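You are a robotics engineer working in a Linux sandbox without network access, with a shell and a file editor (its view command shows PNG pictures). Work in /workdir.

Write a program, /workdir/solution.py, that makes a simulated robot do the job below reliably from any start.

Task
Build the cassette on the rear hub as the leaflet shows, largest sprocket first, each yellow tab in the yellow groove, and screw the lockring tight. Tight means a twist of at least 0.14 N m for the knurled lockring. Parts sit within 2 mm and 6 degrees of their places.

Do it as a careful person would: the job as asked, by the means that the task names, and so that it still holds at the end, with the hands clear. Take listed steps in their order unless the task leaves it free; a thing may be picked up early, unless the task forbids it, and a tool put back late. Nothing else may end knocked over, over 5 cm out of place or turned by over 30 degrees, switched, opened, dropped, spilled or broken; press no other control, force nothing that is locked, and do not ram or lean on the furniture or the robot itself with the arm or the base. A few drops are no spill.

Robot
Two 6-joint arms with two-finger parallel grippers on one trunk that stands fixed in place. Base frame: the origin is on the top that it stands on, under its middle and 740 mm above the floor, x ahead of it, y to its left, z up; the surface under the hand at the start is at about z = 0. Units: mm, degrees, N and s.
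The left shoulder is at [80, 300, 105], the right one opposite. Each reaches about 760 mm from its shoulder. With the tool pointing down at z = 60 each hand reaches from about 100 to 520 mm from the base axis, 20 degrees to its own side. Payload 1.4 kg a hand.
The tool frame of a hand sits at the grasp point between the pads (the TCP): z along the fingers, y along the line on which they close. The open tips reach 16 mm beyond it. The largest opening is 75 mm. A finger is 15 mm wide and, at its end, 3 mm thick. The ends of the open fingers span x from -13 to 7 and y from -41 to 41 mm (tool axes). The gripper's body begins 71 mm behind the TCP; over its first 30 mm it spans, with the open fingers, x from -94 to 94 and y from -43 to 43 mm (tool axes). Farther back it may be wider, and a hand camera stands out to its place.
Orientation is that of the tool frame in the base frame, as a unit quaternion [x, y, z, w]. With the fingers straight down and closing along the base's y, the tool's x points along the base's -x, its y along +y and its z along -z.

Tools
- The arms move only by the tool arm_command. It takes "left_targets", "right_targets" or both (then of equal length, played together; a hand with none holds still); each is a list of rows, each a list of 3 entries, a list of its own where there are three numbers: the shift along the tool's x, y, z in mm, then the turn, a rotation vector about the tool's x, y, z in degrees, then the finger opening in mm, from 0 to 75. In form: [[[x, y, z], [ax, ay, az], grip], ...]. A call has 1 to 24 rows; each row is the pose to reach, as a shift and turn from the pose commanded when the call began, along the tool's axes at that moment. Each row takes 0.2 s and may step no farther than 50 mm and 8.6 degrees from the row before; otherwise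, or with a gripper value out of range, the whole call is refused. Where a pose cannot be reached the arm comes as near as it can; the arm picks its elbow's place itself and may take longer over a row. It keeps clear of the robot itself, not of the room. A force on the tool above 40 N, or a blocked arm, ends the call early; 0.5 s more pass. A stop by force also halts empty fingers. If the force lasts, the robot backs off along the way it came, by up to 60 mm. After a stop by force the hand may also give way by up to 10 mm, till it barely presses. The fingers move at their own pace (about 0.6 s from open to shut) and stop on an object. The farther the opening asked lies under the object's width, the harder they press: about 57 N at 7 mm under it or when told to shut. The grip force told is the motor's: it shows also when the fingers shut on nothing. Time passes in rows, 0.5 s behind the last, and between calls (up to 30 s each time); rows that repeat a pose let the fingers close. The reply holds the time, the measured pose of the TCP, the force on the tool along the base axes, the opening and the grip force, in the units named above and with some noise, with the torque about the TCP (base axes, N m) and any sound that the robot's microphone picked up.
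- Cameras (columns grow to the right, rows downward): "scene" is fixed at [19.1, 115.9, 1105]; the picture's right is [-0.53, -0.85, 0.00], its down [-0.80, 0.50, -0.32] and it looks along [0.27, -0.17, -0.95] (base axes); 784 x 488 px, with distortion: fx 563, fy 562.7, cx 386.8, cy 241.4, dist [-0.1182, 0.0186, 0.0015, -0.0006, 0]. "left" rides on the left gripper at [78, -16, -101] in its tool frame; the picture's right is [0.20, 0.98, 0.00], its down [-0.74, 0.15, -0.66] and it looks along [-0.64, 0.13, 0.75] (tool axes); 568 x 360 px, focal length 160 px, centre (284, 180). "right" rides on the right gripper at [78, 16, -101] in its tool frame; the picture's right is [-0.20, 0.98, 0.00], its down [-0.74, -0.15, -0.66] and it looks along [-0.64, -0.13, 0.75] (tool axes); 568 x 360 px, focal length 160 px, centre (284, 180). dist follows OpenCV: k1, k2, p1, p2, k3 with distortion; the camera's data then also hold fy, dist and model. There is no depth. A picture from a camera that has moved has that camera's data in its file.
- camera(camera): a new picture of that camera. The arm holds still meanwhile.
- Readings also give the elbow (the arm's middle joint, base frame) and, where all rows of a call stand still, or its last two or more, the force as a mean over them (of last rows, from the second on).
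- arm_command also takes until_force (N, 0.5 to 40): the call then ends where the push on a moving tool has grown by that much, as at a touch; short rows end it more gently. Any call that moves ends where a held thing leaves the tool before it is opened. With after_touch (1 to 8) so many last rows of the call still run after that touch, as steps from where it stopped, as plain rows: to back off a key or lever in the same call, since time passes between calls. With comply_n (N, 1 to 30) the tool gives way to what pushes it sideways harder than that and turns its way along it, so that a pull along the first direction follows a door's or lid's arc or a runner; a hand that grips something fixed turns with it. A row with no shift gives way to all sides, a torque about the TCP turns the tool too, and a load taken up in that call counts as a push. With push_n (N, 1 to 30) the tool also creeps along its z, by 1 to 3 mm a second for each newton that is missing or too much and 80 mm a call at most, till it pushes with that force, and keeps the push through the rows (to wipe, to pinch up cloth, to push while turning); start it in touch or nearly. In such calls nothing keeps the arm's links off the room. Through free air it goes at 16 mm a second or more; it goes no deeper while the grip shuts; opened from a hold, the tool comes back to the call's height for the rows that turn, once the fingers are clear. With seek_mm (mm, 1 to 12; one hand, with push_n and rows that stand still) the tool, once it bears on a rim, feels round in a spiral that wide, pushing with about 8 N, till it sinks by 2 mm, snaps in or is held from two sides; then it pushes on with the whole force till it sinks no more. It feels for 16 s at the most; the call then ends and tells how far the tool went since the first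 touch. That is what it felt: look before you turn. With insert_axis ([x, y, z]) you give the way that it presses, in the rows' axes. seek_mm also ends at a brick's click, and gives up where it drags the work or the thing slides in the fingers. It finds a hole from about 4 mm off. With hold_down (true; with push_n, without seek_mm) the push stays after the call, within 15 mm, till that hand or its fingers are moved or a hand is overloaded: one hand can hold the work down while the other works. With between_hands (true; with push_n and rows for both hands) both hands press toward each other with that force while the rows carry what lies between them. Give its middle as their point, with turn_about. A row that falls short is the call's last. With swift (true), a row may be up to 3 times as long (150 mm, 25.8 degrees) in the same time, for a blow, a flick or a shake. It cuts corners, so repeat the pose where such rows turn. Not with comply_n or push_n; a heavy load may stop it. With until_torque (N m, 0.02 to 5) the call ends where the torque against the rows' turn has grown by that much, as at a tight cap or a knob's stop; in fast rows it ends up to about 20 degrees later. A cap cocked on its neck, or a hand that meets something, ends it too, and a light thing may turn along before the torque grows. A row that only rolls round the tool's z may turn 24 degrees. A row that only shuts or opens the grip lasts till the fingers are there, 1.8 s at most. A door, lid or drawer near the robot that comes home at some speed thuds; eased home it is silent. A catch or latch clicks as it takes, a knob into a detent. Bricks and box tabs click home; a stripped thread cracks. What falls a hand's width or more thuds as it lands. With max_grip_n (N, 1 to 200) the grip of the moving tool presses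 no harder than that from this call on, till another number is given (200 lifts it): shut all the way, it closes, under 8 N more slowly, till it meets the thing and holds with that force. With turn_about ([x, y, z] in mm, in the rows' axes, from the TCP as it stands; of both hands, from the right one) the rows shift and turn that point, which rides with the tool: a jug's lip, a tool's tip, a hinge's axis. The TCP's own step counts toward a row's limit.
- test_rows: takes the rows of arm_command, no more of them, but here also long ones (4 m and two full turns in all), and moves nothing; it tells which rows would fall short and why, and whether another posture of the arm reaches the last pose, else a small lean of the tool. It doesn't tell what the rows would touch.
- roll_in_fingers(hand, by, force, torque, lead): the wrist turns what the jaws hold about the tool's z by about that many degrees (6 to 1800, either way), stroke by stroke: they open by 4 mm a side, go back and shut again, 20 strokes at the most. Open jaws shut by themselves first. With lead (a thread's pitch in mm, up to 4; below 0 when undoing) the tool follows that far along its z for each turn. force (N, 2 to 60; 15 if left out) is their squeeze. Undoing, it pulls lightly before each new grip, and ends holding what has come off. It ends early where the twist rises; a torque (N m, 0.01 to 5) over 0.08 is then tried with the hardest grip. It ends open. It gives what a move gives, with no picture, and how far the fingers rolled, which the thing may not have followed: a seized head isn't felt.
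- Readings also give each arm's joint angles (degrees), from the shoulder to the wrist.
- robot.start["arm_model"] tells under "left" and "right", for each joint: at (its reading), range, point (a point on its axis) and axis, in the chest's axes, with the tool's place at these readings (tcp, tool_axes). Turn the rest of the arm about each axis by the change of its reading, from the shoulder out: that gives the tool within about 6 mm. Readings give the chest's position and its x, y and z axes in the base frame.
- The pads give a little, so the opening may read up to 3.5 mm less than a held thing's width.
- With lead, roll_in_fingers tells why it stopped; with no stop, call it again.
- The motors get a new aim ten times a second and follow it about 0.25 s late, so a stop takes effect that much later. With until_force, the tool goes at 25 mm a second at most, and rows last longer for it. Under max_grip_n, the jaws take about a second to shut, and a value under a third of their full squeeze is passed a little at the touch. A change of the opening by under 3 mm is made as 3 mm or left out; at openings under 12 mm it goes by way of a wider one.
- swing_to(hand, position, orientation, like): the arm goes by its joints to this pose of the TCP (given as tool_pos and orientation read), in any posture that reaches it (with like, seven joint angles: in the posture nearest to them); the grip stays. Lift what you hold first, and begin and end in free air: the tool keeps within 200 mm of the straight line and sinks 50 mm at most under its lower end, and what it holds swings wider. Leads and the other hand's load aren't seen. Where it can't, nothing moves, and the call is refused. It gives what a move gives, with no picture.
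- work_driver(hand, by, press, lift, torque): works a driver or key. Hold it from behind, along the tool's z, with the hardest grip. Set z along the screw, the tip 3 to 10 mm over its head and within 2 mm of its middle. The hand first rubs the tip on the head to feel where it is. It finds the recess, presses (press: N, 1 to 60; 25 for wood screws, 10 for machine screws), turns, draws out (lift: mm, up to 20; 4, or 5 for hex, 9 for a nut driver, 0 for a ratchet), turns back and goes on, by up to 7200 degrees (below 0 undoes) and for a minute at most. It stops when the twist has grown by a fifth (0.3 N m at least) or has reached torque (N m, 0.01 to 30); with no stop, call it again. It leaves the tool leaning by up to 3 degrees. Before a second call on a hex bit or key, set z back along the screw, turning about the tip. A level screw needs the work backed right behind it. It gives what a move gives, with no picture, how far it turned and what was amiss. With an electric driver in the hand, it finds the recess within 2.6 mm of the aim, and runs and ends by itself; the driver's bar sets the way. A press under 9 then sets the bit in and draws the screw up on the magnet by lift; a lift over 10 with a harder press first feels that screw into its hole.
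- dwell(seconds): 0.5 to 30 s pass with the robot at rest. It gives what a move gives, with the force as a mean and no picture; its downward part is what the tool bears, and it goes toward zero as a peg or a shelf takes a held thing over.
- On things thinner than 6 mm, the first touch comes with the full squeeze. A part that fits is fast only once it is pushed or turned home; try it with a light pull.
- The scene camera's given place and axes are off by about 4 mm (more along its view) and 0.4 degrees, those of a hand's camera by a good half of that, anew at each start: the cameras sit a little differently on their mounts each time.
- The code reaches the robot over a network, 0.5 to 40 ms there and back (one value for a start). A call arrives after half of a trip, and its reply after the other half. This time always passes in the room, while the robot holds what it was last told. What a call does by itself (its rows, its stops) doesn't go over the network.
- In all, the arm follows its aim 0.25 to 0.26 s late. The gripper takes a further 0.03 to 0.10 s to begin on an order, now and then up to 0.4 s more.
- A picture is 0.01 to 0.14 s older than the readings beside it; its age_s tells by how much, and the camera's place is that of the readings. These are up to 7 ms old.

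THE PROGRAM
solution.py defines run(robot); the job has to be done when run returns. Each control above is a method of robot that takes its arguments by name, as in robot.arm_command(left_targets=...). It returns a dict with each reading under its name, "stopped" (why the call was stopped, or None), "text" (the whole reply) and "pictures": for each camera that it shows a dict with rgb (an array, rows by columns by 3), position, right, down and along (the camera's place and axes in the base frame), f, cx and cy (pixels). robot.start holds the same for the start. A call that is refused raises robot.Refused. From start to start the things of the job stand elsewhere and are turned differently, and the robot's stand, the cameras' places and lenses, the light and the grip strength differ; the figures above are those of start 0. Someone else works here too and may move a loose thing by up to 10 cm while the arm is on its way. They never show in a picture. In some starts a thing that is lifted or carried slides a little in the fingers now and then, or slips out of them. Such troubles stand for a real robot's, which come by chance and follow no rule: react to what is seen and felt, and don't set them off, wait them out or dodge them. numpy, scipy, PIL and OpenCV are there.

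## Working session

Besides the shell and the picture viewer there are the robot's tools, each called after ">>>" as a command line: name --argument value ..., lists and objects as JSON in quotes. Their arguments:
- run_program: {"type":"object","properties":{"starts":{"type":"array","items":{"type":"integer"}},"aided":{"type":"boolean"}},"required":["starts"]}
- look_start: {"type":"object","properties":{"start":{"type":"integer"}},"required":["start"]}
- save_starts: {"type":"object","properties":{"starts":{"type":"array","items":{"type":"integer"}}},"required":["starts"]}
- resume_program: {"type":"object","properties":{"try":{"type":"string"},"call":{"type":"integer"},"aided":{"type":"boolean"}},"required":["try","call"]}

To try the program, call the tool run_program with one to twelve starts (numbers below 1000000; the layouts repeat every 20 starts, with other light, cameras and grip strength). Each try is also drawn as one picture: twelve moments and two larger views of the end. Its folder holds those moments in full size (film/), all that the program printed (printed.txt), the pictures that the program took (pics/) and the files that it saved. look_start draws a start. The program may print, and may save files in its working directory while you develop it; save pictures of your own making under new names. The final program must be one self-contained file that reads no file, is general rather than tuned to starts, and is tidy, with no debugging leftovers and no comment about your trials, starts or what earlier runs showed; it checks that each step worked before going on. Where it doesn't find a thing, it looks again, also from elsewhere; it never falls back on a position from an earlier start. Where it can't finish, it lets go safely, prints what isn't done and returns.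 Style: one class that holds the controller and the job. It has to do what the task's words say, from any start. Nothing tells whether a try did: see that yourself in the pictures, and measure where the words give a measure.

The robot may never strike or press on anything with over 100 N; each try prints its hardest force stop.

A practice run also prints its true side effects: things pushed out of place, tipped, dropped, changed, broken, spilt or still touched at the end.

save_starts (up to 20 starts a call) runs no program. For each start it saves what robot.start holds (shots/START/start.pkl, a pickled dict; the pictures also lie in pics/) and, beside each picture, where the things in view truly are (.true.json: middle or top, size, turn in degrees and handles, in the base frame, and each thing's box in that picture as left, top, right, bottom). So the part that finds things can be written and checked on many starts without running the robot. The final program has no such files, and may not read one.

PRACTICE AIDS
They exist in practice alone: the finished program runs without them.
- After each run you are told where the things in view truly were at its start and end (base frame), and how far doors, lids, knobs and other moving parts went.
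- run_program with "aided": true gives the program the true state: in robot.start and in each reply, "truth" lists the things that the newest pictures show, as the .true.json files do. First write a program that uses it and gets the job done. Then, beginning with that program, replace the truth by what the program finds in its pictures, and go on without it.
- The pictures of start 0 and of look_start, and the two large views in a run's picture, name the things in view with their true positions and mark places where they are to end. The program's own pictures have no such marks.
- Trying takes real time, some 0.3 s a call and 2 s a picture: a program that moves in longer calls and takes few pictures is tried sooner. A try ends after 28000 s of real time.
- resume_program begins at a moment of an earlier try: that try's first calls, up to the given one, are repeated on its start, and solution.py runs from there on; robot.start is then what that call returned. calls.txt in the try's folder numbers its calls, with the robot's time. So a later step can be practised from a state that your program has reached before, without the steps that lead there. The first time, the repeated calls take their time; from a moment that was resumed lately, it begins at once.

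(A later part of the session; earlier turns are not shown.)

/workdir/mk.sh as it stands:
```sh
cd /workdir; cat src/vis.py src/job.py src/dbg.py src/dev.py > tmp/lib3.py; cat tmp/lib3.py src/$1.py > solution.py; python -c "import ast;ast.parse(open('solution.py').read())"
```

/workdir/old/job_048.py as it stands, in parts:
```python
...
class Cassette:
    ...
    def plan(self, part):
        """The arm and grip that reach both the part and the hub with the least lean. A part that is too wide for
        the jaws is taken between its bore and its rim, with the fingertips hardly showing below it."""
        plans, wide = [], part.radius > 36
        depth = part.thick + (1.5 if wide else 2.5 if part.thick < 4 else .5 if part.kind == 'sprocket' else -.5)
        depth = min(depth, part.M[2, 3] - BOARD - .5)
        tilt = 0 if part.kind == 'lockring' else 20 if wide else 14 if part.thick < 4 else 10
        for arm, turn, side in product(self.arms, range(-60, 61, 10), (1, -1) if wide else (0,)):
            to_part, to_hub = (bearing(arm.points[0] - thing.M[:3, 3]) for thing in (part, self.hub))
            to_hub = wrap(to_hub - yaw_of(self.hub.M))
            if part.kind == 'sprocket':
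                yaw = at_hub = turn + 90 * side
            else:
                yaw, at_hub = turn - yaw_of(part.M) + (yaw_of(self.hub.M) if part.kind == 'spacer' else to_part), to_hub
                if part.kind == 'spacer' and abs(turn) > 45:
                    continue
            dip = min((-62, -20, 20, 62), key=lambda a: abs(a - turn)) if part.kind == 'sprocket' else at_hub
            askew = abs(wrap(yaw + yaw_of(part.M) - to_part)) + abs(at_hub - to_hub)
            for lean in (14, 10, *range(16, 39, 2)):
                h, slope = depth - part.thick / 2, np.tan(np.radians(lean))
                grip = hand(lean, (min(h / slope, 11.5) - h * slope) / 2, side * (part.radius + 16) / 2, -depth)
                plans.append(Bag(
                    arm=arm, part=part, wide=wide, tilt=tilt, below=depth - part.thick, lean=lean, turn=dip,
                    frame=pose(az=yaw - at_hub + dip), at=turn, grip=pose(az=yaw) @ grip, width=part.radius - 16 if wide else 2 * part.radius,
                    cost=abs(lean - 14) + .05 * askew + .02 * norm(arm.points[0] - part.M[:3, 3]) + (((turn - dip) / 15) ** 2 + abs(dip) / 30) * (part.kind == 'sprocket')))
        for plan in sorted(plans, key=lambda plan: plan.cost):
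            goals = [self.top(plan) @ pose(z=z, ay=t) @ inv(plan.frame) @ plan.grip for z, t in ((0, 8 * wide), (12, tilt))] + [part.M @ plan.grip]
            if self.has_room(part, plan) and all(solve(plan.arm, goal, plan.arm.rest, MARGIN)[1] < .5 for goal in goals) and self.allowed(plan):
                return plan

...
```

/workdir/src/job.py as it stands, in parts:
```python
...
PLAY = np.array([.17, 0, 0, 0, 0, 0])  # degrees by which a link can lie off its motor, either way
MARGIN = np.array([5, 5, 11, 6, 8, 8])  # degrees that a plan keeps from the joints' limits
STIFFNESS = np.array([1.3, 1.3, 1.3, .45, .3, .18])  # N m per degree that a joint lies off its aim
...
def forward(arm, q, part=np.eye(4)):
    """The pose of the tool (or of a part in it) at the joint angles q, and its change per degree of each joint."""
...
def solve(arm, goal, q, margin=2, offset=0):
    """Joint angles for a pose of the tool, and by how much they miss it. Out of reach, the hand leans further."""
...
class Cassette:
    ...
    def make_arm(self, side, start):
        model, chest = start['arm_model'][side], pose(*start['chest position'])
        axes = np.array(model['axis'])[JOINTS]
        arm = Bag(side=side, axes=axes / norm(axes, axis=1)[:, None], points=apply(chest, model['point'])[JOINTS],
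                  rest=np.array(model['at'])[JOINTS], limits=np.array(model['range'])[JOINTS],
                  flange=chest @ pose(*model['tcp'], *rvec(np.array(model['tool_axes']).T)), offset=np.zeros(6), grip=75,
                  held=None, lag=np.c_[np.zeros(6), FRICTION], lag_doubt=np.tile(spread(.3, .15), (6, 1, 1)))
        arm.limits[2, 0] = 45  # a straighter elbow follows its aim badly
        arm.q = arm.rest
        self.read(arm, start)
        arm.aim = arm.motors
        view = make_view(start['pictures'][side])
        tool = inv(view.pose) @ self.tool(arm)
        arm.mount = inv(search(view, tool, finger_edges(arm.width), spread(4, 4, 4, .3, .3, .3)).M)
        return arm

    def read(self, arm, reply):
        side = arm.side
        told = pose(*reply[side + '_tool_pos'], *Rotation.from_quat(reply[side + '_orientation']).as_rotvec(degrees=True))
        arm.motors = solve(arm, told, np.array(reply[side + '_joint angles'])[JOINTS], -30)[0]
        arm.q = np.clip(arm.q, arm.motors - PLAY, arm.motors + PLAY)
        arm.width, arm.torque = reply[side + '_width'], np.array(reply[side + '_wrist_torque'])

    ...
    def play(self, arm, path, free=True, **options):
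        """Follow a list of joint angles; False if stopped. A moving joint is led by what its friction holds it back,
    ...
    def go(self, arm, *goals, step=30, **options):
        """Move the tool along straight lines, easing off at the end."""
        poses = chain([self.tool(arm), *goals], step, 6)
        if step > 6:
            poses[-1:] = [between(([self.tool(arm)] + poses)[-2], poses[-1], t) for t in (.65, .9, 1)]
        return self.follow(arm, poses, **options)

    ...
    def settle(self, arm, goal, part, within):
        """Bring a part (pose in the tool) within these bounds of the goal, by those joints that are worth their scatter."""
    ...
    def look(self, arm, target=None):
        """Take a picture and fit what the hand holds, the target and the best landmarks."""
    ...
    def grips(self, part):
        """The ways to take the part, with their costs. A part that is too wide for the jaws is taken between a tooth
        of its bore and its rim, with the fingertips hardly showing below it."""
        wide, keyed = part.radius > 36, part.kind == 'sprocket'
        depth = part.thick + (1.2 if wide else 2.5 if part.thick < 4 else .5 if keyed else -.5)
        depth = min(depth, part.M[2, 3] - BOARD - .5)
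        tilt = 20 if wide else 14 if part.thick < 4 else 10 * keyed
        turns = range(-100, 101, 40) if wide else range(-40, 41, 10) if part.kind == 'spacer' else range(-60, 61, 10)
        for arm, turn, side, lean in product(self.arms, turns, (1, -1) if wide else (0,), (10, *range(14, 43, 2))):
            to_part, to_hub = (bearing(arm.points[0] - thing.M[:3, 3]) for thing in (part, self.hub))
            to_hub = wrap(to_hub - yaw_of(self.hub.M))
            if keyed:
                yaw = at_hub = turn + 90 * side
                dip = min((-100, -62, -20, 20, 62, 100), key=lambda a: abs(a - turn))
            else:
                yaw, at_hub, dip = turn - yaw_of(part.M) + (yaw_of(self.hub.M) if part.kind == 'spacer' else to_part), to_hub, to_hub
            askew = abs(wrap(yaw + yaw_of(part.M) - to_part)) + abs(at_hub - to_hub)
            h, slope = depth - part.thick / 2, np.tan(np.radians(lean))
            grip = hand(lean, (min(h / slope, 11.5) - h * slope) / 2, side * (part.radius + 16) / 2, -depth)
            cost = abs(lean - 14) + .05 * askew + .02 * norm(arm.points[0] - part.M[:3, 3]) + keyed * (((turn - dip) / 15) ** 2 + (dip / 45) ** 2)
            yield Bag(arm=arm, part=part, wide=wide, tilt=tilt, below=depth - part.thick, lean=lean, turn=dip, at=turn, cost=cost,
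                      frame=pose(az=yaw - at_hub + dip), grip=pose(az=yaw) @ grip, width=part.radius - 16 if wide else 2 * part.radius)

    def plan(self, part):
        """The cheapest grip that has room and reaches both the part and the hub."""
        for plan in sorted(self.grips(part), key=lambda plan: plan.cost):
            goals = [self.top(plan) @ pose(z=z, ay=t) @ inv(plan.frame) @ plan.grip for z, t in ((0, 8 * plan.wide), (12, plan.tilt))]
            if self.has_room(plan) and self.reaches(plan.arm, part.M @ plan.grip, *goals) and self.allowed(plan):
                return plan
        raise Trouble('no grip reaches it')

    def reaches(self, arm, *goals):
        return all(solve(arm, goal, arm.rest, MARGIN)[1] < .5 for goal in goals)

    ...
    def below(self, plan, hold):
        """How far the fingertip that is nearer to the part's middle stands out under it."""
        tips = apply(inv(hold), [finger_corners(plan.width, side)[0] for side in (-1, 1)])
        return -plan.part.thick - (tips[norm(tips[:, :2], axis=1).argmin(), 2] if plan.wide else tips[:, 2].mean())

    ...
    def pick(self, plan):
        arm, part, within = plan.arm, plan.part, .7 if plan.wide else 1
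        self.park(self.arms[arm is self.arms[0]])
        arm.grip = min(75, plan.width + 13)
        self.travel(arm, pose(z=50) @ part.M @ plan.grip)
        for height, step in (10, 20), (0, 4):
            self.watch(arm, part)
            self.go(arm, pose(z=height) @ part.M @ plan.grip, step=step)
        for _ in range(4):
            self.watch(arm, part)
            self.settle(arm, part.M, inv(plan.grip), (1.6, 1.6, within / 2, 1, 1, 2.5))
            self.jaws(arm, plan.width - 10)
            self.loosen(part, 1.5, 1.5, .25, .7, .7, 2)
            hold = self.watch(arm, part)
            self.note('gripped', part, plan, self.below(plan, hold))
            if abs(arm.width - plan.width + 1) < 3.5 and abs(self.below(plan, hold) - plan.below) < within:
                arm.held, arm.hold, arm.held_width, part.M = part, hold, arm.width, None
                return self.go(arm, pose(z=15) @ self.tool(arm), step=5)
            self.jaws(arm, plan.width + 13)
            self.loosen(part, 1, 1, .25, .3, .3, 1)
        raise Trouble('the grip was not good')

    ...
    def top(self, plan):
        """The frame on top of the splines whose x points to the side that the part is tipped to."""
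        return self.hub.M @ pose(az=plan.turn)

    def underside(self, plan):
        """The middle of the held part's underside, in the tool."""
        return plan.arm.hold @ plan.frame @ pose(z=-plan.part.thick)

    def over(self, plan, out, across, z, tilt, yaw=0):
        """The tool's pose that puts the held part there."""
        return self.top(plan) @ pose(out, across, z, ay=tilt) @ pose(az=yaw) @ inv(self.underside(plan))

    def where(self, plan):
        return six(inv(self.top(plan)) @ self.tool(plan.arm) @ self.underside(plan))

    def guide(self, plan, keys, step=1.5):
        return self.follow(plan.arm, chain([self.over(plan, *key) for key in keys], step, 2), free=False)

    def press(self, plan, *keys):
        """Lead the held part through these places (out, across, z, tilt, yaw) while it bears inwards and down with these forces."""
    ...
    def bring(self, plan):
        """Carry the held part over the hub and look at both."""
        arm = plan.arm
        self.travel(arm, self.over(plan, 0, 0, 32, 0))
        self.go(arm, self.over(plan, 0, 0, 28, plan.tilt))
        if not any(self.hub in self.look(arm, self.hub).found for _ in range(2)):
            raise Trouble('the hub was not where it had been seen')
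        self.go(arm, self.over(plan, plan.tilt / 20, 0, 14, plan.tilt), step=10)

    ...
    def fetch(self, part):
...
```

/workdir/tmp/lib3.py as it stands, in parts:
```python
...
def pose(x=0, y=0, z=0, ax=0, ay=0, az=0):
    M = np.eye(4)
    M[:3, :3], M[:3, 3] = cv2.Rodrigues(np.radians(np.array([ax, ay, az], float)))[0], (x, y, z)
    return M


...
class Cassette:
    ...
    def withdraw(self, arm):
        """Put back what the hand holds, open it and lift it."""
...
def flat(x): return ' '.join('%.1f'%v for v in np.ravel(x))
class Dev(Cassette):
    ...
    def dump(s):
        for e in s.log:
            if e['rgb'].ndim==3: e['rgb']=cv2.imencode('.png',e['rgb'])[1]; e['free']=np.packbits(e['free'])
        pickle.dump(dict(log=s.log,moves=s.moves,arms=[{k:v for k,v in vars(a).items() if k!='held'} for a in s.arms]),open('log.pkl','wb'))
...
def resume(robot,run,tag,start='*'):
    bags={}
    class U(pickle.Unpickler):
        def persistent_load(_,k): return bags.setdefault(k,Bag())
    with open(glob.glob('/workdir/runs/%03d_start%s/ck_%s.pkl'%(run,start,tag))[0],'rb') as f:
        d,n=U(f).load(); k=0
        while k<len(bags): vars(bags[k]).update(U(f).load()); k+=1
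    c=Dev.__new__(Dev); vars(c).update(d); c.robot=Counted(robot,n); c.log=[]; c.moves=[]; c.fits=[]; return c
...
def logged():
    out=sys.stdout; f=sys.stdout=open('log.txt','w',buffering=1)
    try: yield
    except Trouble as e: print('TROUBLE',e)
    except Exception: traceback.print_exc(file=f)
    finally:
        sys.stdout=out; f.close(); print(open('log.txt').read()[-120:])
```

```bash
cd /workdir; for s in 0 1 2 5 6 13 18 9; do echo "== $s"; cat runs/050_start$s/log.txt | cut -c1-420; done; python tmp/land.py
```

```text
== 0
#29 28 l32,20; g -1.4 p1.1; hooked -0.7 0.4 0.0 -0.5 5.5 -0.3 p0.5 0.6; rel 15 0.81 -0.8 
#61 sp r14,40; g -1.4 p2.1; hooked 0.4 -0.0 -6.6 -0.3 0.3 -0.2 p2.3 2.3; rel 23 0.99 -0.3 
#96 26 r14,-60; g -1.1 p1.8; hooked -0.2 0.1 1.0 -0.9 7.3 -0.1 p1.7 1.9; rel 31 0.64 -0.1 
#137 sp r14,40; g -1.4 p2.4; hooked -0.1 -0.1 -6.1 0.1 0.8 -0.1 p2.6 2.6; rel 39 0.97 -0.3 
#167 24 r18,100; g -9.9 p-4.2; g -9.9 p-8.6; g -9.9 p-5.1; g -9.9 p-22.6;the grip was not good
#217 24 r16,100; g -1.2 p0.2; g -1.6 p-0.9; g -1.2 p5.0; g -1.2 p5.5;the grip was not good
#321 24 r16,100; g -1.2 p0.2; g -1.2 p2.5; g -1.2 p1.7; STOP 389 the held thing left the tool; the ;it slipped out of the fingers
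#397 24 r16,-60; g -10.3 p-3.9; g -1.6 p2.4; g -1.2 p4.1; g -1.6 p1.7; hooked 0.9 0.0 0.6 -0.6 6.8 0.1 p1.5 1.5; hooked 1.7 -0.0 0.4 -0.0 7.1 0.3 p1.5 1.6; hooked 1.2 -0.1 0.5 0.0 7.2 0.0 p1.5 1.6; hooked -0.0 0.0 0.4 -0.2 7.6 0.1 p1.5 1.5; rel 88 0.64 -0.1 
#500 sp r14,40; g -1.4 p3.5; g -1.4 p3.0; hooked -0.1 0.0 -7.8 -0.3 -0.1 -0.1 p3.0 2.9; rel 98 0.98 -0.4 
#547 22 r14,-60; g -1.4 p1.5; hooked -0.2 -0.0 0.8 -0.2 7.8 -0.0 p1.7 1.9; rel 106 0.66 -0.2 
#575 sp r20,10; g -1.0 p1.9; hooked -0.3 0.1 -6.7 -0.2 0.4 0.2 p2.1 2.2; rel 114 1.00 -0.5 
#606 20 r22,-60;it was not where it had been seen
#644 20 r22,-20; g -1.4 p-0.7; g -1.4 p0.2; g -1.4 p-0.4; g -1.4 p0.8; STOP 708 the held thing left the tool; the ;it slipped out of the fingers
#716 20 r20,-60; g -1.4 p0.9; hooked 1.2 0.0 -0.2 -0.1 5.8 0.3 p0.2 0.5; hooked 1.3 -0.0 -0.2 -0.0 6.0 0.4 p0.1 0.5; hooked 1.0 -0.1 -0.2 -0.1 5.6 0.1 p0.2 0.7; STOP 782 the held thing left the tool; the ;it slipped out of the fingers
lost
TROUBLE lost
== 1
#37 28 l16,20; g -1.2 p1.6; hooked -0.7 -1.0 1.3 -0.2 6.9 0.2 p1.3 1.5; rel 17 0.90 0.1 
#70 sp l16,-20; g -1.4 p2.0; hooked 0.7 0.2 -8.3 0.1 -0.2 0.1 p2.1 2.0; rel 25 0.99 -0.3 
#99 26 r14,-20; g -1.2 p1.0; hooked -0.4 0.3 0.5 -0.2 5.5 -0.4 p0.7 0.8; rel 33 0.83 0.3 
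#136 sp l14,-40; g -1.4 p2.7; hooked 0.2 -0.0 -9.2 0.2 0.2 0.2 p2.8 2.7; rel 41 0.99 -0.8 
#167 24 l16,20; g -1.2 p1.7; hooked 0.1 -0.4 0.5 -0.4 6.6 0.4 p1.2 1.2; rel 49 0.71 -0.0 
#205 sp l14,-40; g -1.4 p2.8; hooked -0.4 -0.0 -9.8 -0.0 -0.1 -0.1 p2.9 2.8; rel 57 1.00 -0.4 
#237 22 r14,-20; g -1.2 p1.2; hooked 3.4 -8.1 7.7 -2.0 6.4 0.1 p1.1 1.1; hooked 1.9 -7.7 9.4 -3.3 5.5 -0.9 p1.0 1.0; hooked 1.2 1.5 10.1 -7.6 2.2 1.1 p1.2 2.9; STOP 331 the held thing left the tool; the ;it slipped out of the fingers
#340 22 r14,-20;it was not where it had been seen
#376 22 r14,-20;it was not where it had been seen
#412 22 r14,-20;it was not where it had been seen
TROUBLE gave up
== 2
#37 28 l14,20; g -1.1 p1.6; hooked -0.4 -0.2 0.8 0.5 6.7 0.6 p1.3 1.5; rel 17 0.97 -0.4 
#76 sp l14,10; g -0.9 p2.6; hooked -6.4 0.8 0.3 -0.1 2.3 0.0 p2.7 2.7; hooked -2.2 -2.6 -0.1 0.1 1.0 0.4 p2.7 2.8; hooked -5.6 -1.6 0.2 0.1 1.6 0.4 p2.8 2.9; hooked -0.0 0.1 -3.2 0.4 0.8 0.1 p2.8 2.9; rel 31 0.96 -0.7 
#141 26 r14,-20; g -1.3 p1.2; hooked -0.6 0.3 0.9 -0.3 5.6 -0.3 p0.9 0.8; rel 39 0.91 0.7 
#184 sp l14,-30; g -0.9 p2.6; hooked -6.4 0.8 0.0 0.1 2.0 -0.0 p2.8 2.8; hooked -0.2 0.1 -5.7 0.3 2.2 -0.0 p2.8 3.0; rel 49 0.99 -0.3 
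#227 24 l14,20; g -1.2 p1.6; hooked -0.1 0.1 0.6 -0.2 6.5 0.5 p1.2 1.5; rel 57 0.75 -0.0 
#259 sp l14,-40; g -1.3 p2.3; hooked -0.4 0.1 -6.9 0.0 0.7 0.0 p2.5 2.5; rel 65 0.96 -0.3 
#287 22 r14,-20; g -1.1 p1.6; hooked -0.2 0.4 1.3 -0.0 7.1 -0.3 p1.6 1.7; rel 73 0.86 0.2 
#324 sp l20,-10; g -0.9 p2.1; hooked -0.4 0.2 -8.1 0.0 0.3 0.0 p2.2 2.3; rel 81 0.97 -0.6 
#364 20 l14,-60; g -1.3 p1.5; hooked -6.1 1.2 2.2 -2.0 7.8 0.8 p1.5 1.4; hooked -0.1 -0.4 0.4 0.1 7.5 0.2 p1.5 1.6; rel 91 0.58 0.3 
#409 sp l14,-40; g -1.3 p2.9; hooked -0.8 0.4 -9.3 0.0 13.4 0.0 p3.0 5.2; rel 99 0.99 -0.2 
#443 18 r14,-20; g -1.3 p1.1; hooked 0.6 0.1 0.5 0.1 5.3 -0.2 p0.8 0.7; rel 107 0.26 -1.8 TRUE [([350.0, 20.0, 141.0], -92.0, 1)] want 127.5
it did not slide home
TROUBLE it did not slide home
== 5
#32 28 l24,20; g -1.2 p0.7; hooked -0.4 0.1 -0.3 -0.2 5.6 -0.5 p0.4 0.4; rel 16 0.85 -0.5 
#63 sp r14,40; g -1.4 p1.8; hooked -0.2 -0.1 -5.7 0.1 1.1 0.1 p2.0 2.0; rel 24 1.00 0.1 
#101 26 r14,-60; g -1.3 p1.9; hooked -0.0 0.1 0.8 -0.4 8.1 0.1 p1.9 1.9; rel 34 0.78 -0.3 
#150 sp r14,40; g -1.4 p2.8; hooked 0.1 -0.1 -8.7 0.1 0.1 0.3 p3.1 2.9; rel 42 0.98 -0.5 
#179 24 l24,20; g -1.4 p1.0;the hub was not where it had been seen
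#203 24 l24,20; g -1.4 p1.1;the hub was not where it had been seen
#228 24 l24,20; g -1.4 p1.3;the hub was not where it had been seen
#251 24 l24,20; g -1.4 p0.7;the hub was not where it had been seen
TROUBLE gave up
== 6
#29 28 l24,20; g -1.4 p1.4; STOP 42 the held thing left the tool; the ;it slipped out of the fingers
#48 28 l24,20; g -1.4 p0.9; hooked -0.5 0.0 -0.4 -0.0 5.2 -0.3 p0.5 0.4; rel 20 0.89 -0.8 
#79 sp r14,40; g -1.3 p2.9; hooked 1.6 -0.6 -5.0 0.1 4.6 -0.0 p2.8 5.6; rel 28 0.99 -0.4 
#112 26 r14,-60; g -1.1 p1.3; hooked 0.9 0.1 0.6 -0.1 7.7 -0.2 p1.4 1.2; hooked -0.3 0.1 0.9 -0.0 6.8 -0.4 p1.1 1.1; rel 38 0.74 0.0 
#154 sp r14,40; g -1.1 p2.8; hooked -0.3 -0.4 -5.4 -0.1 1.4 0.1 p2.8 3.1; rel 46 1.00 -0.5 
#187 24 l24,20; g -1.4 p0.8; STOP 205 the held thing left the tool; the ;it slipped out of the fingers
#211 24 l24,20; g -1.2 p1.1; STOP 223 the held thing left the tool; the ;it slipped out of the fingers
#229 24 r16,100;it was not where it had been seen
#269 24 r16,100; g -1.2 p0.5;the hub was not where it had been seen
TROUBLE gave up
== 13
#28 28 r22,-60; g -1.4 p-0.1; g -10.4 p-3.1; g -1.4 p2.7; g -1.4 p1.4; hooked 1.1 -0.6 0.2 -0.0 6.3 -0.2 p1.1 0.9; hooked 1.3 -0.1 0.2 -0.2 6.3 0.1 p1.1 0.9; hooked 1.0 -0.1 0.3 0.0 6.2 -0.1 p1.0 0.9; hooked 0.7 -0.0 0.3 -0.1 6.5 0.2 p1.0 1.0; rel 27 0.20 -7.2 TRUE [([300.0, -179.0, 141.0], -88.0, 4)] want 106.0
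it did not slide home
TROUBLE it did not slide home
== 18
#32 28 l14,20; g -1.2 p1.5; hooked -0.4 -0.6 1.4 0.0 6.6 0.5 p1.2 1.3; rel 16 0.94 -0.3 
#60 sp l14,0; g -1.3 p2.8; hooked 0.0 0.3 -5.9 0.2 0.8 0.1 p2.8 2.8; rel 24 0.96 -0.5 
#96 26 r14,-20; g -1.1 p0.6; hooked 1.4 -0.1 -0.0 0.2 5.0 -0.2 p0.6 0.7; hooked 1.1 -1.4 -0.3 6.0 5.2 -0.2 p0.8 0.9; hooked 0.1 0.1 0.3 -0.2 6.1 -0.0 p1.0 1.0; rel 36 0.83 0.3 
#148 sp l14,-40; g -1.3 p2.7; hooked -0.4 0.3 -6.3 -0.2 0.9 -0.0 p3.2 3.1; rel 44 0.97 -0.0 
#182 24 l14,20; g -1.0 p1.6; hooked 0.1 0.3 0.6 -0.2 6.6 0.4 p1.2 1.4; rel 52 0.70 0.1 
#213 sp l14,-40; g -1.3 p2.3; hooked -7.5 1.0 -0.0 0.3 2.1 -0.1 p2.7 2.7; hooked -0.1 -0.0 -7.6 0.0 0.5 0.3 p2.8 2.7; rel 62 0.96 -0.4 
#257 22 r14,-20; g -1.2 p0.6; hooked 1.5 0.1 0.2 0.3 5.1 -0.2 p0.8 0.9; hooked 1.2 -0.6 0.1 2.8 5.2 0.0 p0.8 1.1; hooked 1.6 0.2 0.2 0.3 6.0 -0.2 p1.2 1.2; hooked 1.1 -0.9 -0.1 4.4 5.8 0.0 p1.2 1.3;its teeth did not mesh
#334 22 r14,-20; g -1.2 p0.7; hooked 1.5 0.0 -0.0 0.4 5.5 -0.1 p0.9 1.0; hooked 1.2 -1.0 -0.1 5.7 5.8 -0.0 p1.0 1.2; hooked 1.7 -0.1 0.1 0.4 6.2 0.5 p1.3 1.3; hooked 1.7 -0.0 0.1 0.1 6.1 0.4 p1.2 1.2;its teeth did not mesh
#413 22 r14,-20; g -1.2 p1.0; hooked -0.0 0.1 0.2 0.2 6.6 -0.2 p1.2 1.2; rel 98 0.74 -0.3 
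#448 sp r20,10; g -1.0 p2.4; hooked -0.1 -0.1 -6.8 0.4 -0.3 0.1 p2.5 2.6; rel 106 0.98 -0.3 
#476 20 l14,20; g -1.1 p1.1; hooked -0.1 -0.4 0.6 0.1 5.7 -0.2 p0.9 1.1; rel 114 0.68 0.2 
#509 sp r14,40; g -1.3 p1.9; hooked -0.1 0.1 -5.7 0.6 2.1 0.3 p2.3 2.4; rel 122 0.98 -0.4 
#538 18 r14,60; g -1.4 p1.2; hooked -0.3 0.3 0.6 1.1 6.7 -0.6 p1.1 1.4; rel 130 0.66 0.2 
#567 sp r14,20; g -1.3 p2.0; hooked -4.5 1.3 -0.4 0.0 0.7 0.1 p2.3 2.4; hooked -4.7 -1.6 -0.4 -0.1 1.0 -0.1 p2.3 2.4; hooked -4.7 0.9 -0.2 0.4 0.6 -0.1 p2.4 2.5; hooked -1.8 2.6 -0.3 0.0 0.8 -0.4 p2.5 2.5;its teeth did not mesh
#635 sp r14,10; g -0.7 p2.5; hooked -0.0 0.1 -3.9 0.8 0.4 0.0 p2.6 2.3; rel 152 0.92 -0.7 
#663 16 l14,-20; g -2.4 p2.7; hooked -0.7 -0.1 -6.6 -0.3 -0.9 0.7 p3.1 3.2; rel 160 0.47 0.1 
it did not slide home
TROUBLE it did not slide home
== 9
#37 28 l16,20; g -1.3 p1.0; hooked 1.0 -0.3 -0.1 -0.2 5.9 0.0 p0.9 0.6; hooked 0.5 -0.2 -0.1 0.1 5.6 -0.0 p0.8 0.6; rel 19 0.91 -0.1 
#81 sp l14,-20; g -1.3 p2.6; hooked 0.3 0.1 -10.7 -0.6 0.1 -0.1 p2.8 2.5; rel 27 1.00 -0.2 
#117 26 r14,-20; g -1.1 p0.9; hooked 0.1 0.0 -0.1 -0.4 5.4 0.1 p0.6 0.7; rel 37 0.73 0.0 
#159 sp l16,-40; g -1.3 p1.8; hooked -0.2 0.1 -9.9 -0.2 -0.3 0.3 p1.9 1.8; rel 45 0.99 -0.4 
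#192 24 l16,20; g -1.2 p1.9; g -1.2 p0.7;the hub was not where it had been seen
#227 24 l16,20; g -1.2 p0.9; hooked 0.1 -0.2 0.0 -2.5 5.3 0.2 p0.8 0.8; rel 62 0.71 0.2 
#254 sp l16,-40; g -1.3 p2.8; hooked 0.3 0.2 -6.8 0.2 8.0 0.1 p2.9 5.1; rel 70 0.99 -0.6 
#287 22 r14,-20; g -1.3 p0.7; STOP 321 the held thing left the tool; the ;it slipped out of the fingers
lost
TROUBLE lost
```

View /workdir/tmp/a.png

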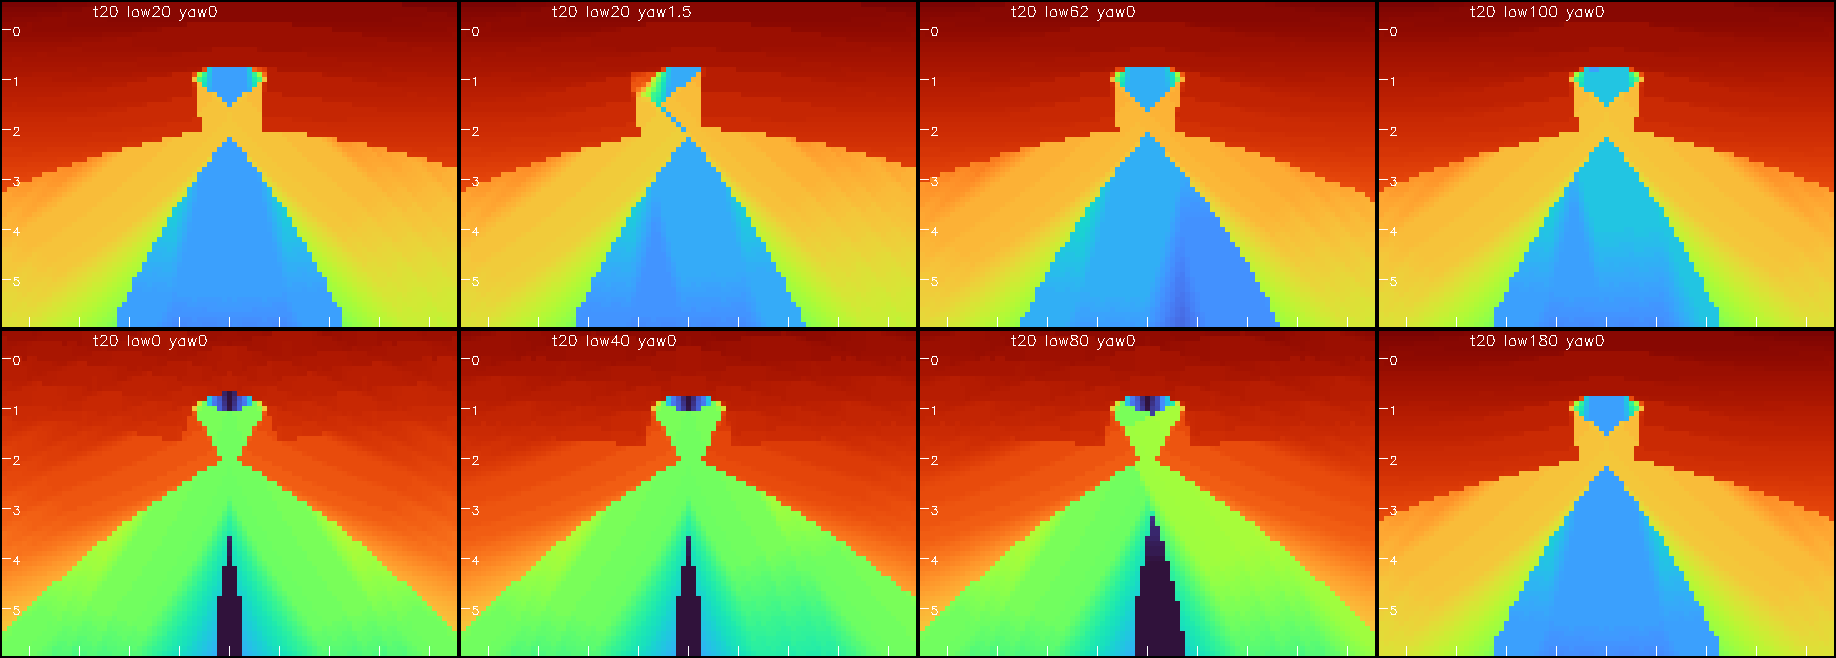

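```bash
cd /workdir; cp src/job.py old/job_050.py; python - <<'E'
s=open('src/job.py').read()
s=s.replace("MARGIN = np.array([5, 5, 11, 6, 8, 8])","MARGIN = np.array([5, 5, 6, 6, 8, 8])")
s=s.replace("arm.limits[2, 0] = 45 ","arm.limits[2, 0] = 42 ")
s=s.replace("""self.reaches(plan.arm, part.M @ plan.grip, *goals) and""","""self.reaches(plan.arm, *goals) and self.reaches(plan.arm, part.M @ plan.grip, elbow=8) and""")
s=s.replace("""    def reaches(self, arm, *goals):
        return all(solve(arm, goal, arm.rest, MARGIN)[1] < .5 for goal in goals)""","""    def reaches(self, arm, *goals, elbow=0):
        return all(solve(arm, goal, arm.rest, MARGIN + np.eye(6)[2] * elbow)[1] < .5 for goal in goals)""")
s=s.replace("""    def over(self, plan, out, across, z, tilt, yaw=0):
        \"\"\"The tool's pose that puts the held part there.\"\"\"
        return self.top(plan) @ pose(out, across, z, ay=tilt) @""","""    def over(self, plan, out, across, z, tilt, yaw=0, roll=0):
        \"\"\"The tool's pose that puts the held part there.\"\"\"
        return self.top(plan) @ pose(out, across, z, roll, tilt) @""")
s=s.replace("if not any(self.hub in self.look(arm, self.hub).found for _ in range(2)):","if not any({self.hub, *self.stack} & {*self.look(arm, self.hub).found} for _ in range(2)):")
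s=s.replace("depth = part.thick + (1.2 if wide","depth = part.thick + (1.5 if wide").replace("within = plan.arm, plan.part, .7 if plan.wide","within = plan.arm, plan.part, .6 if plan.wide")
open('src/job.py','w').write(s)
E
cat > src/y13.py <<'E'
class T(Dev):
    def land(s,plan,out,across,goal):
        arm, tilt = plan.arm, plan.tilt
        q = solve(arm, s.over(plan, out, across, 4, tilt), arm.q, offset=arm.offset)[0] + arm.offset
        lift = np.eye(6)[1] / forward(arm, q, s.underside(plan))[1][2, 1]
        start = forward(arm, q + 4 * lift, s.underside(plan))[0]
        s.go(arm, start @ inv(s.underside(plan)), step=4)
        s.look(arm, s.hub)
        s.settle(arm, start, s.underside(plan), (1, .8, 2, 2, 2, 1))
        for extra in (0,2,4):
            s.play(arm, [arm.q - lift * (s.where(plan)[2] - goal+extra) * n / 4 for n in range(1, 5)], free=False)
            if s.where(plan)[2]<goal+1.5: break
        return s.where(plan)
    def trial(s,plan,v,side):
        arm,tilt=plan.arm,plan.tilt; f=-np.sign(inv(s.underside(plan))[1,3]); P=3; D=1.7
        w=s.land(plan,3.5,2.5*side*(v<3),2.5 if v<3 else 1.5); below=s.below(plan,arm.hold); end=np.clip(4.6+1.8*below,5.5,8)
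        print('V%d'%v,side,'dn',flat(w[:3]),end=' ')
        if v<3:
            s.press(plan,*np.linspace((*w[:2],3.5,tilt,0,0,1),(2,2.5*side,3.5,tilt,0,3,D),4))
            s.press(plan,*[(1.5,u*side,3,tilt,1.5*(-1)**(n//2),3,D) for n,u in enumerate(np.linspace(2,-2.5,10))])
            s.press(plan,*[(1,u*side,2,tilt,yaw,3,D) for u,yaw in zip((-1.5,-.5,.5,1.5,1,.5,0),(1.5,1.5,-1.5,-1.5,1,1,0))])
        else:
            s.press(plan,*np.linspace((*w[:2],1.5,tilt,0,0,1),(1.5,0,1,tilt,0,3,D),4))
        print('|',flat(s.where(plan)[:3]),end=' ')
        if v in(2,4):
            s.press(plan,*[(1,0,1,tilt,y,3,D) for y in (1,2,3,3,2,1,-1,-2,-3,-3,-2,-1,0)])
        if v in(1,3):
            s.press(plan,*np.linspace((1,0,1,tilt,0,3,D),(.3,0,1,11,0,3,D),4))
            s.press(plan,*[(.3,0,1+.25*abs(r),11,0,r*f,3,D) for r in (2,4,6,6,4,2,0)])
            s.press(plan,*np.linspace((.3,0,1,11,0,2.5,D),(0,0,below-.7,end,0,2.5,D),3))
        else:
            s.press(plan,*np.linspace((1,0,1,tilt,0,2.5,D),(0,0,below-.7,end,0,2.5,D),7))
        s.look(arm,s.hub); w=s.where(plan); print('=>',flat(w),'p%.1f'%s.below(plan,arm.hold),'OK' if abs(w[0])<.5 and abs(w[1])<1.2 else '')
        out,across,z,_,tilt,_=w
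        s.guide(plan,[(out,across,z,tilt),(out,across,5,tilt),(2,across,8,plan.tilt)],3)
def run(robot):
    with logged():
        c=resume(robot,RUN,TAG,START); c.__class__=T; c.save=lambda t:0
        try:
            part=c.parts[len(c.stack)]; plan=c.fetch(part); c.bring(plan); print()
            for k in range(4):
                for v in range(5): c.trial(plan,v,(1,-1)[k%2])
        finally: c.dump()
RUN,TAG,START=50,'257',18
E
sh mk.sh y13; grep -n . runs/050_start18/calls.txt | sed -n 255,259p | cut -c1-120
```

```text
255:255 348.6 s arm_command
256:256 348.6 s camera
257:257 348.8 s test_rows
258:258 353.1 s arm_command
259:259 358.4 s arm_command
```

>>> resume_program --try "050_start18" --call 257 --aided true

```text
start 18: the program ran to its end; ended at 679 s after 250 calls; force stops 0; side effects: cog is still touched; picture: runs/051_start18/film.png
truly, at the start (base frame, mm): twenty eight tooth sprocket middle [375.0, 285.0, 17.0], turned -82.0 degrees; cassette spacer middle [176.0, 194.0, 17.0], turned -90.0 degrees; twenty six tooth sprocket middle [378.0, -348.0, 17.0], turned -104.0 degrees; cassette spacer middle [176.0, 119.0, 17.0], turned -90.0 degrees; twenty four tooth sprocket middle [385.0, 140.0, 17.0], turned -85.0 degrees; cassette spacer middle [176.0, 44.0, 17.0], turned -90.0 degrees; twenty two tooth sprocket middle [388.0, -210.0, 17.0], turned -73.0 degrees; cassette spacer middle [176.0, -31.0, 17.0], turned -90.0 degrees; twenty tooth sprocket middle [235.0, 300.0, 17.0], turned -99.0 degrees; cassette spacer middle [176.0, -106.0, 17.0], turned -90.0 degrees; eighteen tooth sprocket middle [245.0, -365.0, 17.0], turned -78.0 degrees; cassette spacer middle [176.0, -181.0, 17.0], turned -90.0 degrees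; sixteen tooth sprocket middle [260.0, 185.0, 17.0], turned -96.0 degrees; cassette spacer middle [176.0, -256.0, 17.0], turned -90.0 degrees; fourteen tooth sprocket middle [270.0, -258.0, 17.0], turned -106.0 degrees; twelve tooth sprocket middle [270.0, 92.0, 18.0], turned -80.0 degrees
truly, at the end (base frame, mm): twenty eight tooth sprocket middle [303.0, -31.0, 106.0], turned -90.0 degrees; twenty six tooth sprocket middle [303.0, -31.0, 110.0], turned -90.0 degrees; twenty four tooth sprocket middle [303.0, -31.0, 115.0], turned -90.0 degrees; cassette spacer middle [303.0, -31.0, 117.0], turned -104.0 degrees; twenty two tooth sprocket middle [303.0, -31.0, 151.0], turned -91.0 degrees; cassette spacer middle [177.0, -31.0, 17.0], turned -90.0 degrees; twenty tooth sprocket middle [236.0, 300.0, 17.0], turned -99.0 degrees; cassette spacer middle [177.0, -106.0, 17.0], turned -90.0 degrees; cassette spacer middle [177.0, -181.0, 17.0], turned -90.0 degrees; sixteen tooth sprocket middle [261.0, 185.0, 17.0], turned -96.0 degrees; cassette spacer middle [177.0, -256.0, 17.0], turned -90.0 degrees; fourteen tooth sprocket middle [271.0, -258.0, 17.0], turned -106.0 degrees; twelve tooth sprocket middle [271.0, 92.0, 18.0], turned -80.0 degrees; knurled lockring middle [240.0, -131.0, 15.0], turned 16.0 degrees; rear hub middle [303.0, -31.0, 79.0], turned -90.0 degrees; cassette board middle [301.0, -30.0, 8.0], turned -90.0 degrees
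-0.5 0.8 0.3 => -0.7 -0.3 1.8 0.7 8.7 0.3 p3.2 
V4 -1 dn 2.0 -1.0 1.9 | -1.6 1.3 0.3 => -0.8 -0.8 1.7 0.7 8.2 0.2 p3.0
```

```bash
cd /workdir; cat runs/051_start18/log.txt
```

```text
#258 22 r14,-20; g -1.2 p1.4;
V0 1 dn 4.0 1.1 3.2 | 0.1 1.0 0.4 => 1.3 0.2 0.6 0.5 6.9 -0.5 p1.8 
V1 1 dn 3.3 1.4 2.3 | -0.2 1.1 0.6 => 1.0 0.0 0.9 1.5 7.4 -0.6 p2.1 
V2 1 dn 3.3 2.0 3.0 | 0.2 0.9 0.4 => 1.1 0.3 0.8 -0.2 7.3 -0.1 p2.1 
V3 1 dn 3.0 -1.0 2.0 | -0.1 0.6 -0.2 => 0.0 0.2 0.5 4.6 7.9 -0.0 p2.2 OK
V4 1 dn 2.7 -1.9 3.2 | -0.5 -1.2 3.4 => 0.6 -0.6 0.9 4.4 7.3 0.2 p2.4 
V0 -1 dn 2.5 -4.1 4.0 | -1.8 0.8 1.1 => -0.1 0.2 1.4 1.5 7.9 0.0 p2.7 OK
V1 -1 dn 2.8 -1.1 3.1 | -0.8 1.4 0.5 => 0.1 -0.1 1.6 0.0 8.2 0.5 p2.8 OK
V2 -1 dn 2.6 -3.1 3.5 | -0.7 0.5 1.8 => -0.5 -0.2 1.9 1.1 7.9 0.2 p3.1 OK
V3 -1 dn 3.2 0.3 2.0 | -0.1 0.8 0.5 => -0.2 0.0 1.8 0.2 8.1 0.2 p2.9 OK
V4 -1 dn 3.5 -1.2 2.6 | -0.3 1.3 0.4 => -0.7 -0.3 2.1 0.8 7.1 -0.2 p3.1 
V0 1 dn 3.0 2.1 4.0 | -0.2 1.2 0.8 => -0.4 0.1 2.1 0.5 7.5 -0.4 p3.3 OK
V1 1 dn 3.4 2.2 3.8 | -0.9 1.5 0.5 => -0.4 0.7 2.4 0.6 7.7 -0.2 p3.5 OK
V2 1 dn 2.9 2.7 2.4 | -0.2 1.4 0.3 => -0.3 0.6 2.3 0.7 7.5 -0.0 p3.3 OK
V3 1 dn 2.9 -0.5 2.2 | -0.2 1.2 0.2 => -0.4 0.5 1.9 0.9 8.3 0.7 p3.2 OK
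V4 1 dn 2.9 -0.3 2.7 | -0.7 1.1 0.4 => -0.8 0.1 2.5 1.0 7.9 0.3 p3.7 
V0 -1 dn 2.8 -3.5 3.6 | -1.8 1.2 1.3 => -1.2 -0.1 2.5 1.8 7.2 -0.0 p3.5 
V1 -1 dn 3.2 -2.7 3.7 | -1.7 0.7 1.8 => -1.9 0.2 2.4 1.0 7.5 -0.1 p3.4 
V2 -1 dn 2.9 -2.7 3.9 | -2.5 1.5 1.7 => -1.0 -0.7 1.6 2.1 7.7 0.8 p3.1 
V3 -1 dn 3.4 -1.3 2.4 | -0.5 0.8 0.3 => -0.7 -0.3 1.8 0.7 8.7 0.3 p3.2 
V4 -1 dn 2.0 -1.0 1.9 | -1.6 1.3 0.3 => -0.8 -0.8 1.7 0.7 8.2 0.2 p3.0 
```

```bash
cd /workdir; python - <<'E'
s=open('src/y13.py').read()
a=s.index("    def trial"); 
s=s[:a]+'''    def trial(s,plan,v,side):
        arm=plan.arm; D=1.7; plan.tilt=tilt=20 if v==0 else 15
        w=s.land(plan,3.5,2.5*side,2.5) if v==0 else s.land(plan,3.1,0,1)
        below=s.below(plan,arm.hold); end=np.clip(4.6+1.8*below,5.5,8)
        print('V%d'%v,side,'p%.1f'%below,'dn',flat(w[:3]),end=' ')
        if v==0:
            s.press(plan,*np.linspace((*w[:2],3.5,tilt,0,0,1),(2,2.5*side,3.5,tilt,0,3,D),4))
            s.press(plan,*[(1.5,u*side,3,tilt,1.5*(-1)**(n//2),3,D) for n,u in enumerate(np.linspace(2,-2.5,10))])
            s.press(plan,*[(1,u*side,2,tilt,yaw,3,D) for u,yaw in zip((-1.5,-.5,.5,1.5,1,.5,0),(1.5,1.5,-1.5,-1.5,1,1,0))])
        else:
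            s.press(plan,*[(3,u*side,1,tilt,0,P,D) for u,P in zip((1,2,1,0,-1,-2,-1,0,1,0),(0,0,0,0,0,0,1,2,3,3))])
        print('|',flat(s.where(plan)[:3]),end=' ')
        s.press(plan,*np.linspace((1,0,1,tilt,0,2.5,D),(0,0,below-.7,end,0,2.5,D),5))
        for R in (0,4,6):
            if R: s.press(plan,*[(0,0,below-.7+.25*R*abs(r),end,0,r*R*side,2.5,D) for r in (.5,1,1,.5,0,-.5,-1,-1,-.5,0,.15,0)])
            s.look(arm,s.hub); w=s.where(plan); print('=>',flat(w[:5]),end=' ')
            if w[0]<.4: break
        print('p%.1f'%s.below(plan,arm.hold))
        out,across,z,_,tilt,_=w
        s.guide(plan,[(out,across,z,tilt),(out,across,5,tilt),(2,across,8,15)],3)
def run(robot):
    with logged():
        c=resume(robot,RUN,TAG,START); c.__class__=T; c.save=lambda t:0
        try:
            part=c.parts[len(c.stack)]
            for k in range(5):
                plan=c.fetch(part); c.bring(plan); print()
                for v in ((1,1,0),(1,0,1))[k%2]: c.trial(plan,v,(1,-1)[k//2%2])
                c.withdraw(plan.arm)
        finally: c.dump()
RUN,TAG,START=50,'257',18
'''
open('src/y13.py','w').write(s)
E
sh mk.sh y13
```

```text
(no output)
```

>>> resume_program --try "050_start18" --call 257 --aided true

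```text
start 18: the program ran to its end; ended at 713 s after 286 calls; force stops 0; side effects: none; picture: runs/052_start18/film.png
truly, at the start (base frame, mm): twenty eight tooth sprocket middle [375.0, 285.0, 17.0], turned -82.0 degrees; cassette spacer middle [176.0, 194.0, 17.0], turned -90.0 degrees; twenty six tooth sprocket middle [378.0, -348.0, 17.0], turned -104.0 degrees; cassette spacer middle [176.0, 119.0, 17.0], turned -90.0 degrees; twenty four tooth sprocket middle [385.0, 140.0, 17.0], turned -85.0 degrees; cassette spacer middle [176.0, 44.0, 17.0], turned -90.0 degrees; twenty two tooth sprocket middle [388.0, -210.0, 17.0], turned -73.0 degrees; cassette spacer middle [176.0, -31.0, 17.0], turned -90.0 degrees; twenty tooth sprocket middle [235.0, 300.0, 17.0], turned -99.0 degrees; cassette spacer middle [176.0, -106.0, 17.0], turned -90.0 degrees; eighteen tooth sprocket middle [245.0, -365.0, 17.0], turned -78.0 degrees; cassette spacer middle [176.0, -181.0, 17.0], turned -90.0 degrees; sixteen tooth sprocket middle [260.0, 185.0, 17.0], turned -96.0 degrees; cassette spacer middle [176.0, -256.0, 17.0], turned -90.0 degrees; fourteen tooth sprocket middle [270.0, -258.0, 17.0], turned -106.0 degrees; twelve tooth sprocket middle [270.0, 92.0, 18.0], turned -80.0 degrees
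truly, at the end (base frame, mm): twenty eight tooth sprocket middle [302.0, -31.0, 106.0], turned -90.0 degrees; twenty six tooth sprocket middle [302.0, -31.0, 110.0], turned -90.0 degrees; twenty four tooth sprocket middle [302.0, -31.0, 115.0], turned -90.0 degrees; cassette spacer middle [302.0, -31.0, 117.0], turned -104.0 degrees; twenty two tooth sprocket middle [390.0, -212.0, 17.0], turned -74.0 degrees; cassette spacer middle [177.0, -31.0, 17.0], turned -90.0 degrees; twenty tooth sprocket middle [236.0, 300.0, 17.0], turned -99.0 degrees; cassette spacer middle [177.0, -106.0, 17.0], turned -90.0 degrees; eighteen tooth sprocket middle [246.0, -365.0, 17.0], turned -78.0 degrees; cassette spacer middle [177.0, -181.0, 17.0], turned -90.0 degrees; sixteen tooth sprocket middle [261.0, 185.0, 17.0], turned -96.0 degrees; cassette spacer middle [177.0, -256.0, 17.0], turned -90.0 degrees; fourteen tooth sprocket middle [271.0, -258.0, 17.0], turned -106.0 degrees; twelve tooth sprocket middle [271.0, 92.0, 18.0], turned -80.0 degrees; knurled lockring middle [240.0, -131.0, 15.0], turned 16.0 degrees; cassette leaflet middle [581.0, -57.0, 133.0], turned -90.0 degrees
 -0.2 0.3 0.8 -0.0 6.8 p1.9
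V0 1 p1.9 dn 3.6 2.0 2.2 | 0.1 0.8 0.2 => 1.2 0.1 0.5 -0.3 7.3 => -0.1 0.6 0.9 0.3 6.6 p1.9
```

```bash
cd /workdir; cat runs/052_start18/log.txt
```

```text
#258 22 r14,-20; g -1.2 p1.7;
V1 1 p1.8 dn 2.4 -2.3 2.5 | 0.2 -1.0 2.6 => 0.9 -0.7 1.3 0.6 6.8 => -7.2 2.1 3.6 -0.4 8.2 p2.1
V1 1 p2.2 dn 2.2 -1.5 2.4 | -0.1 1.0 -0.2 => 0.1 0.1 1.2 0.5 7.3 p2.3
V0 1 p2.3 dn 3.5 1.0 1.8 | 0.2 1.1 0.3 => 0.1 0.1 1.2 -0.1 7.6 p2.3
#313 22 r14,-20; g -1.2 p1.7;
V1 1 p2.0 dn 2.1 -2.0 2.4 | -0.6 0.7 -0.1 => 1.2 0.1 0.6 -0.0 7.7 => -0.1 0.3 0.9 -0.2 6.8 p2.1
V0 1 p2.2 dn 3.5 2.4 2.9 | 0.1 1.3 0.0 => -0.1 0.4 1.1 -0.2 7.1 p2.2
V1 1 p2.2 dn 1.9 0.1 1.2 | -1.1 1.5 0.1 => 1.1 0.3 0.8 -0.1 7.6 => -0.2 0.6 1.2 0.3 6.6 p2.1
#375 22 r14,-20; g -1.2 p1.5;
V1 -1 p1.4 dn 2.2 -0.4 0.9 | -0.3 0.6 -0.3 => 1.3 0.1 0.5 -0.2 6.7 => -0.0 0.1 0.4 0.0 6.7 p1.6
V1 -1 p1.6 dn 1.8 -0.0 1.1 | -0.9 1.2 -0.1 => 1.2 -0.0 0.3 -0.3 6.8 => -0.1 -0.0 0.4 -0.0 6.9 p1.6
V0 -1 p1.7 dn 3.2 -2.8 3.4 | -1.5 0.6 1.0 => -0.1 0.2 0.6 0.2 6.8 p1.7
#433 22 r14,-20; g -1.2 p1.8;
V1 -1 p1.8 dn 2.8 -0.7 2.0 | -0.6 0.8 -0.3 => 1.5 0.1 0.3 -0.1 7.7 => -0.1 0.2 0.8 0.2 7.3 p1.9
V0 -1 p2.1 dn 2.6 -2.8 3.6 | -1.9 1.0 1.0 => -0.2 0.2 0.9 0.8 7.5 p2.2
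V1 -1 p2.2 dn 2.1 0.4 0.6 | -0.3 1.1 -0.3 => -0.1 0.4 0.9 0.1 7.4 p2.2
#487 22 r14,-20; g -1.2 p1.6;
V1 1 p1.7 dn 2.5 -0.2 0.6 | -0.7 0.8 0.1 => 1.3 0.2 0.5 -0.3 7.2 => -0.2 0.3 0.7 0.8 6.6 p1.9
V1 1 p1.8 dn 2.7 -0.4 0.9 | -0.9 1.0 -0.3 => 1.2 0.2 0.5 -0.0 7.4 => -0.2 0.3 0.8 -0.0 6.8 p1.9
V0 1 p1.9 dn 3.6 2.0 2.2 | 0.1 0.8 0.2 => 1.2 0.1 0.5 -0.3 7.3 => -0.1 0.6 0.9 0.3 6.6 p1.9
```

```bash
cd /workdir; ls -la --time-style=full-iso runs/052_start18 runs/051_start18 | cut -c24-120; ls --time-style=full-iso -l runs/052_start18/pics | sed -n '2,4p;40,43p;$p' | cut -c24-120; ls runs/052_start18/pics | wc -l; uptime
```

```text
nt     4096 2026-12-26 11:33:59.255958987 +0000 .
nt     4096 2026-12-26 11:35:51.943963739 +0000 ..
nt    11439 1970-01-01 00:00:00.000000000 +0000 calls.txt
nt     4096 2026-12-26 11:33:59.155958982 +0000 film
nt  1636880 1970-01-01 00:00:00.000000000 +0000 film.png
nt 18010164 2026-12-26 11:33:05.511956720 +0000 log.pkl
nt     1464 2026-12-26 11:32:55.779956309 +0000 log.txt
nt     4096 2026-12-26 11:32:55.507636259 +0000 pics
nt      121 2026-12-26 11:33:05.515956720 +0000 printed.txt
nt    59563 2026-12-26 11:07:38.156295035 +0000 solution.py



nt     4096 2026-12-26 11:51:17.612002783 +0000 .
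nt     4096 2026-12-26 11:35:51.943963739 +0000 ..
nt    12175 1970-01-01 00:00:00.000000000 +0000 calls.txt
nt     4096 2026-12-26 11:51:17.580002781 +0000 film
nt  1544981 1970-01-01 00:00:00.000000000 +0000 film.png
nt 27940072 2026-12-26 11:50:42.156001287 +0000 log.pkl
nt     1427 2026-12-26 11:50:21.380000411 +0000 log.txt
nt     4096 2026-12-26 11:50:32.905829248 +0000 pics
nt      121 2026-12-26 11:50:42.156001287 +0000 printed.txt
nt    59423 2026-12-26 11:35:51.949131249 +0000 solution.py
t    196 1970-01-01 00:00:00.000000000 +0000 301_right.json
t 355478 1970-01-01 00:00:00.000000000 +0000 301_right.png
t    194 1970-01-01 00:00:00.000000000 +0000 303_right.json
t    197 1970-01-01 00:00:00.000000000 +0000 387_right.json
t 362763 1970-01-01 00:00:00.000000000 +0000 387_right.png
t    195 1970-01-01 00:00:00.000000000 +0000 389_right.json
t 360649 1970-01-01 00:00:00.000000000 +0000 389_right.png
t 351910 1970-01-01 00:00:00.000000000 +0000 592_right.png
138
 11:51:32 up  9:15,  0 users,  load average: 0.03, 0.02, 0.00
```

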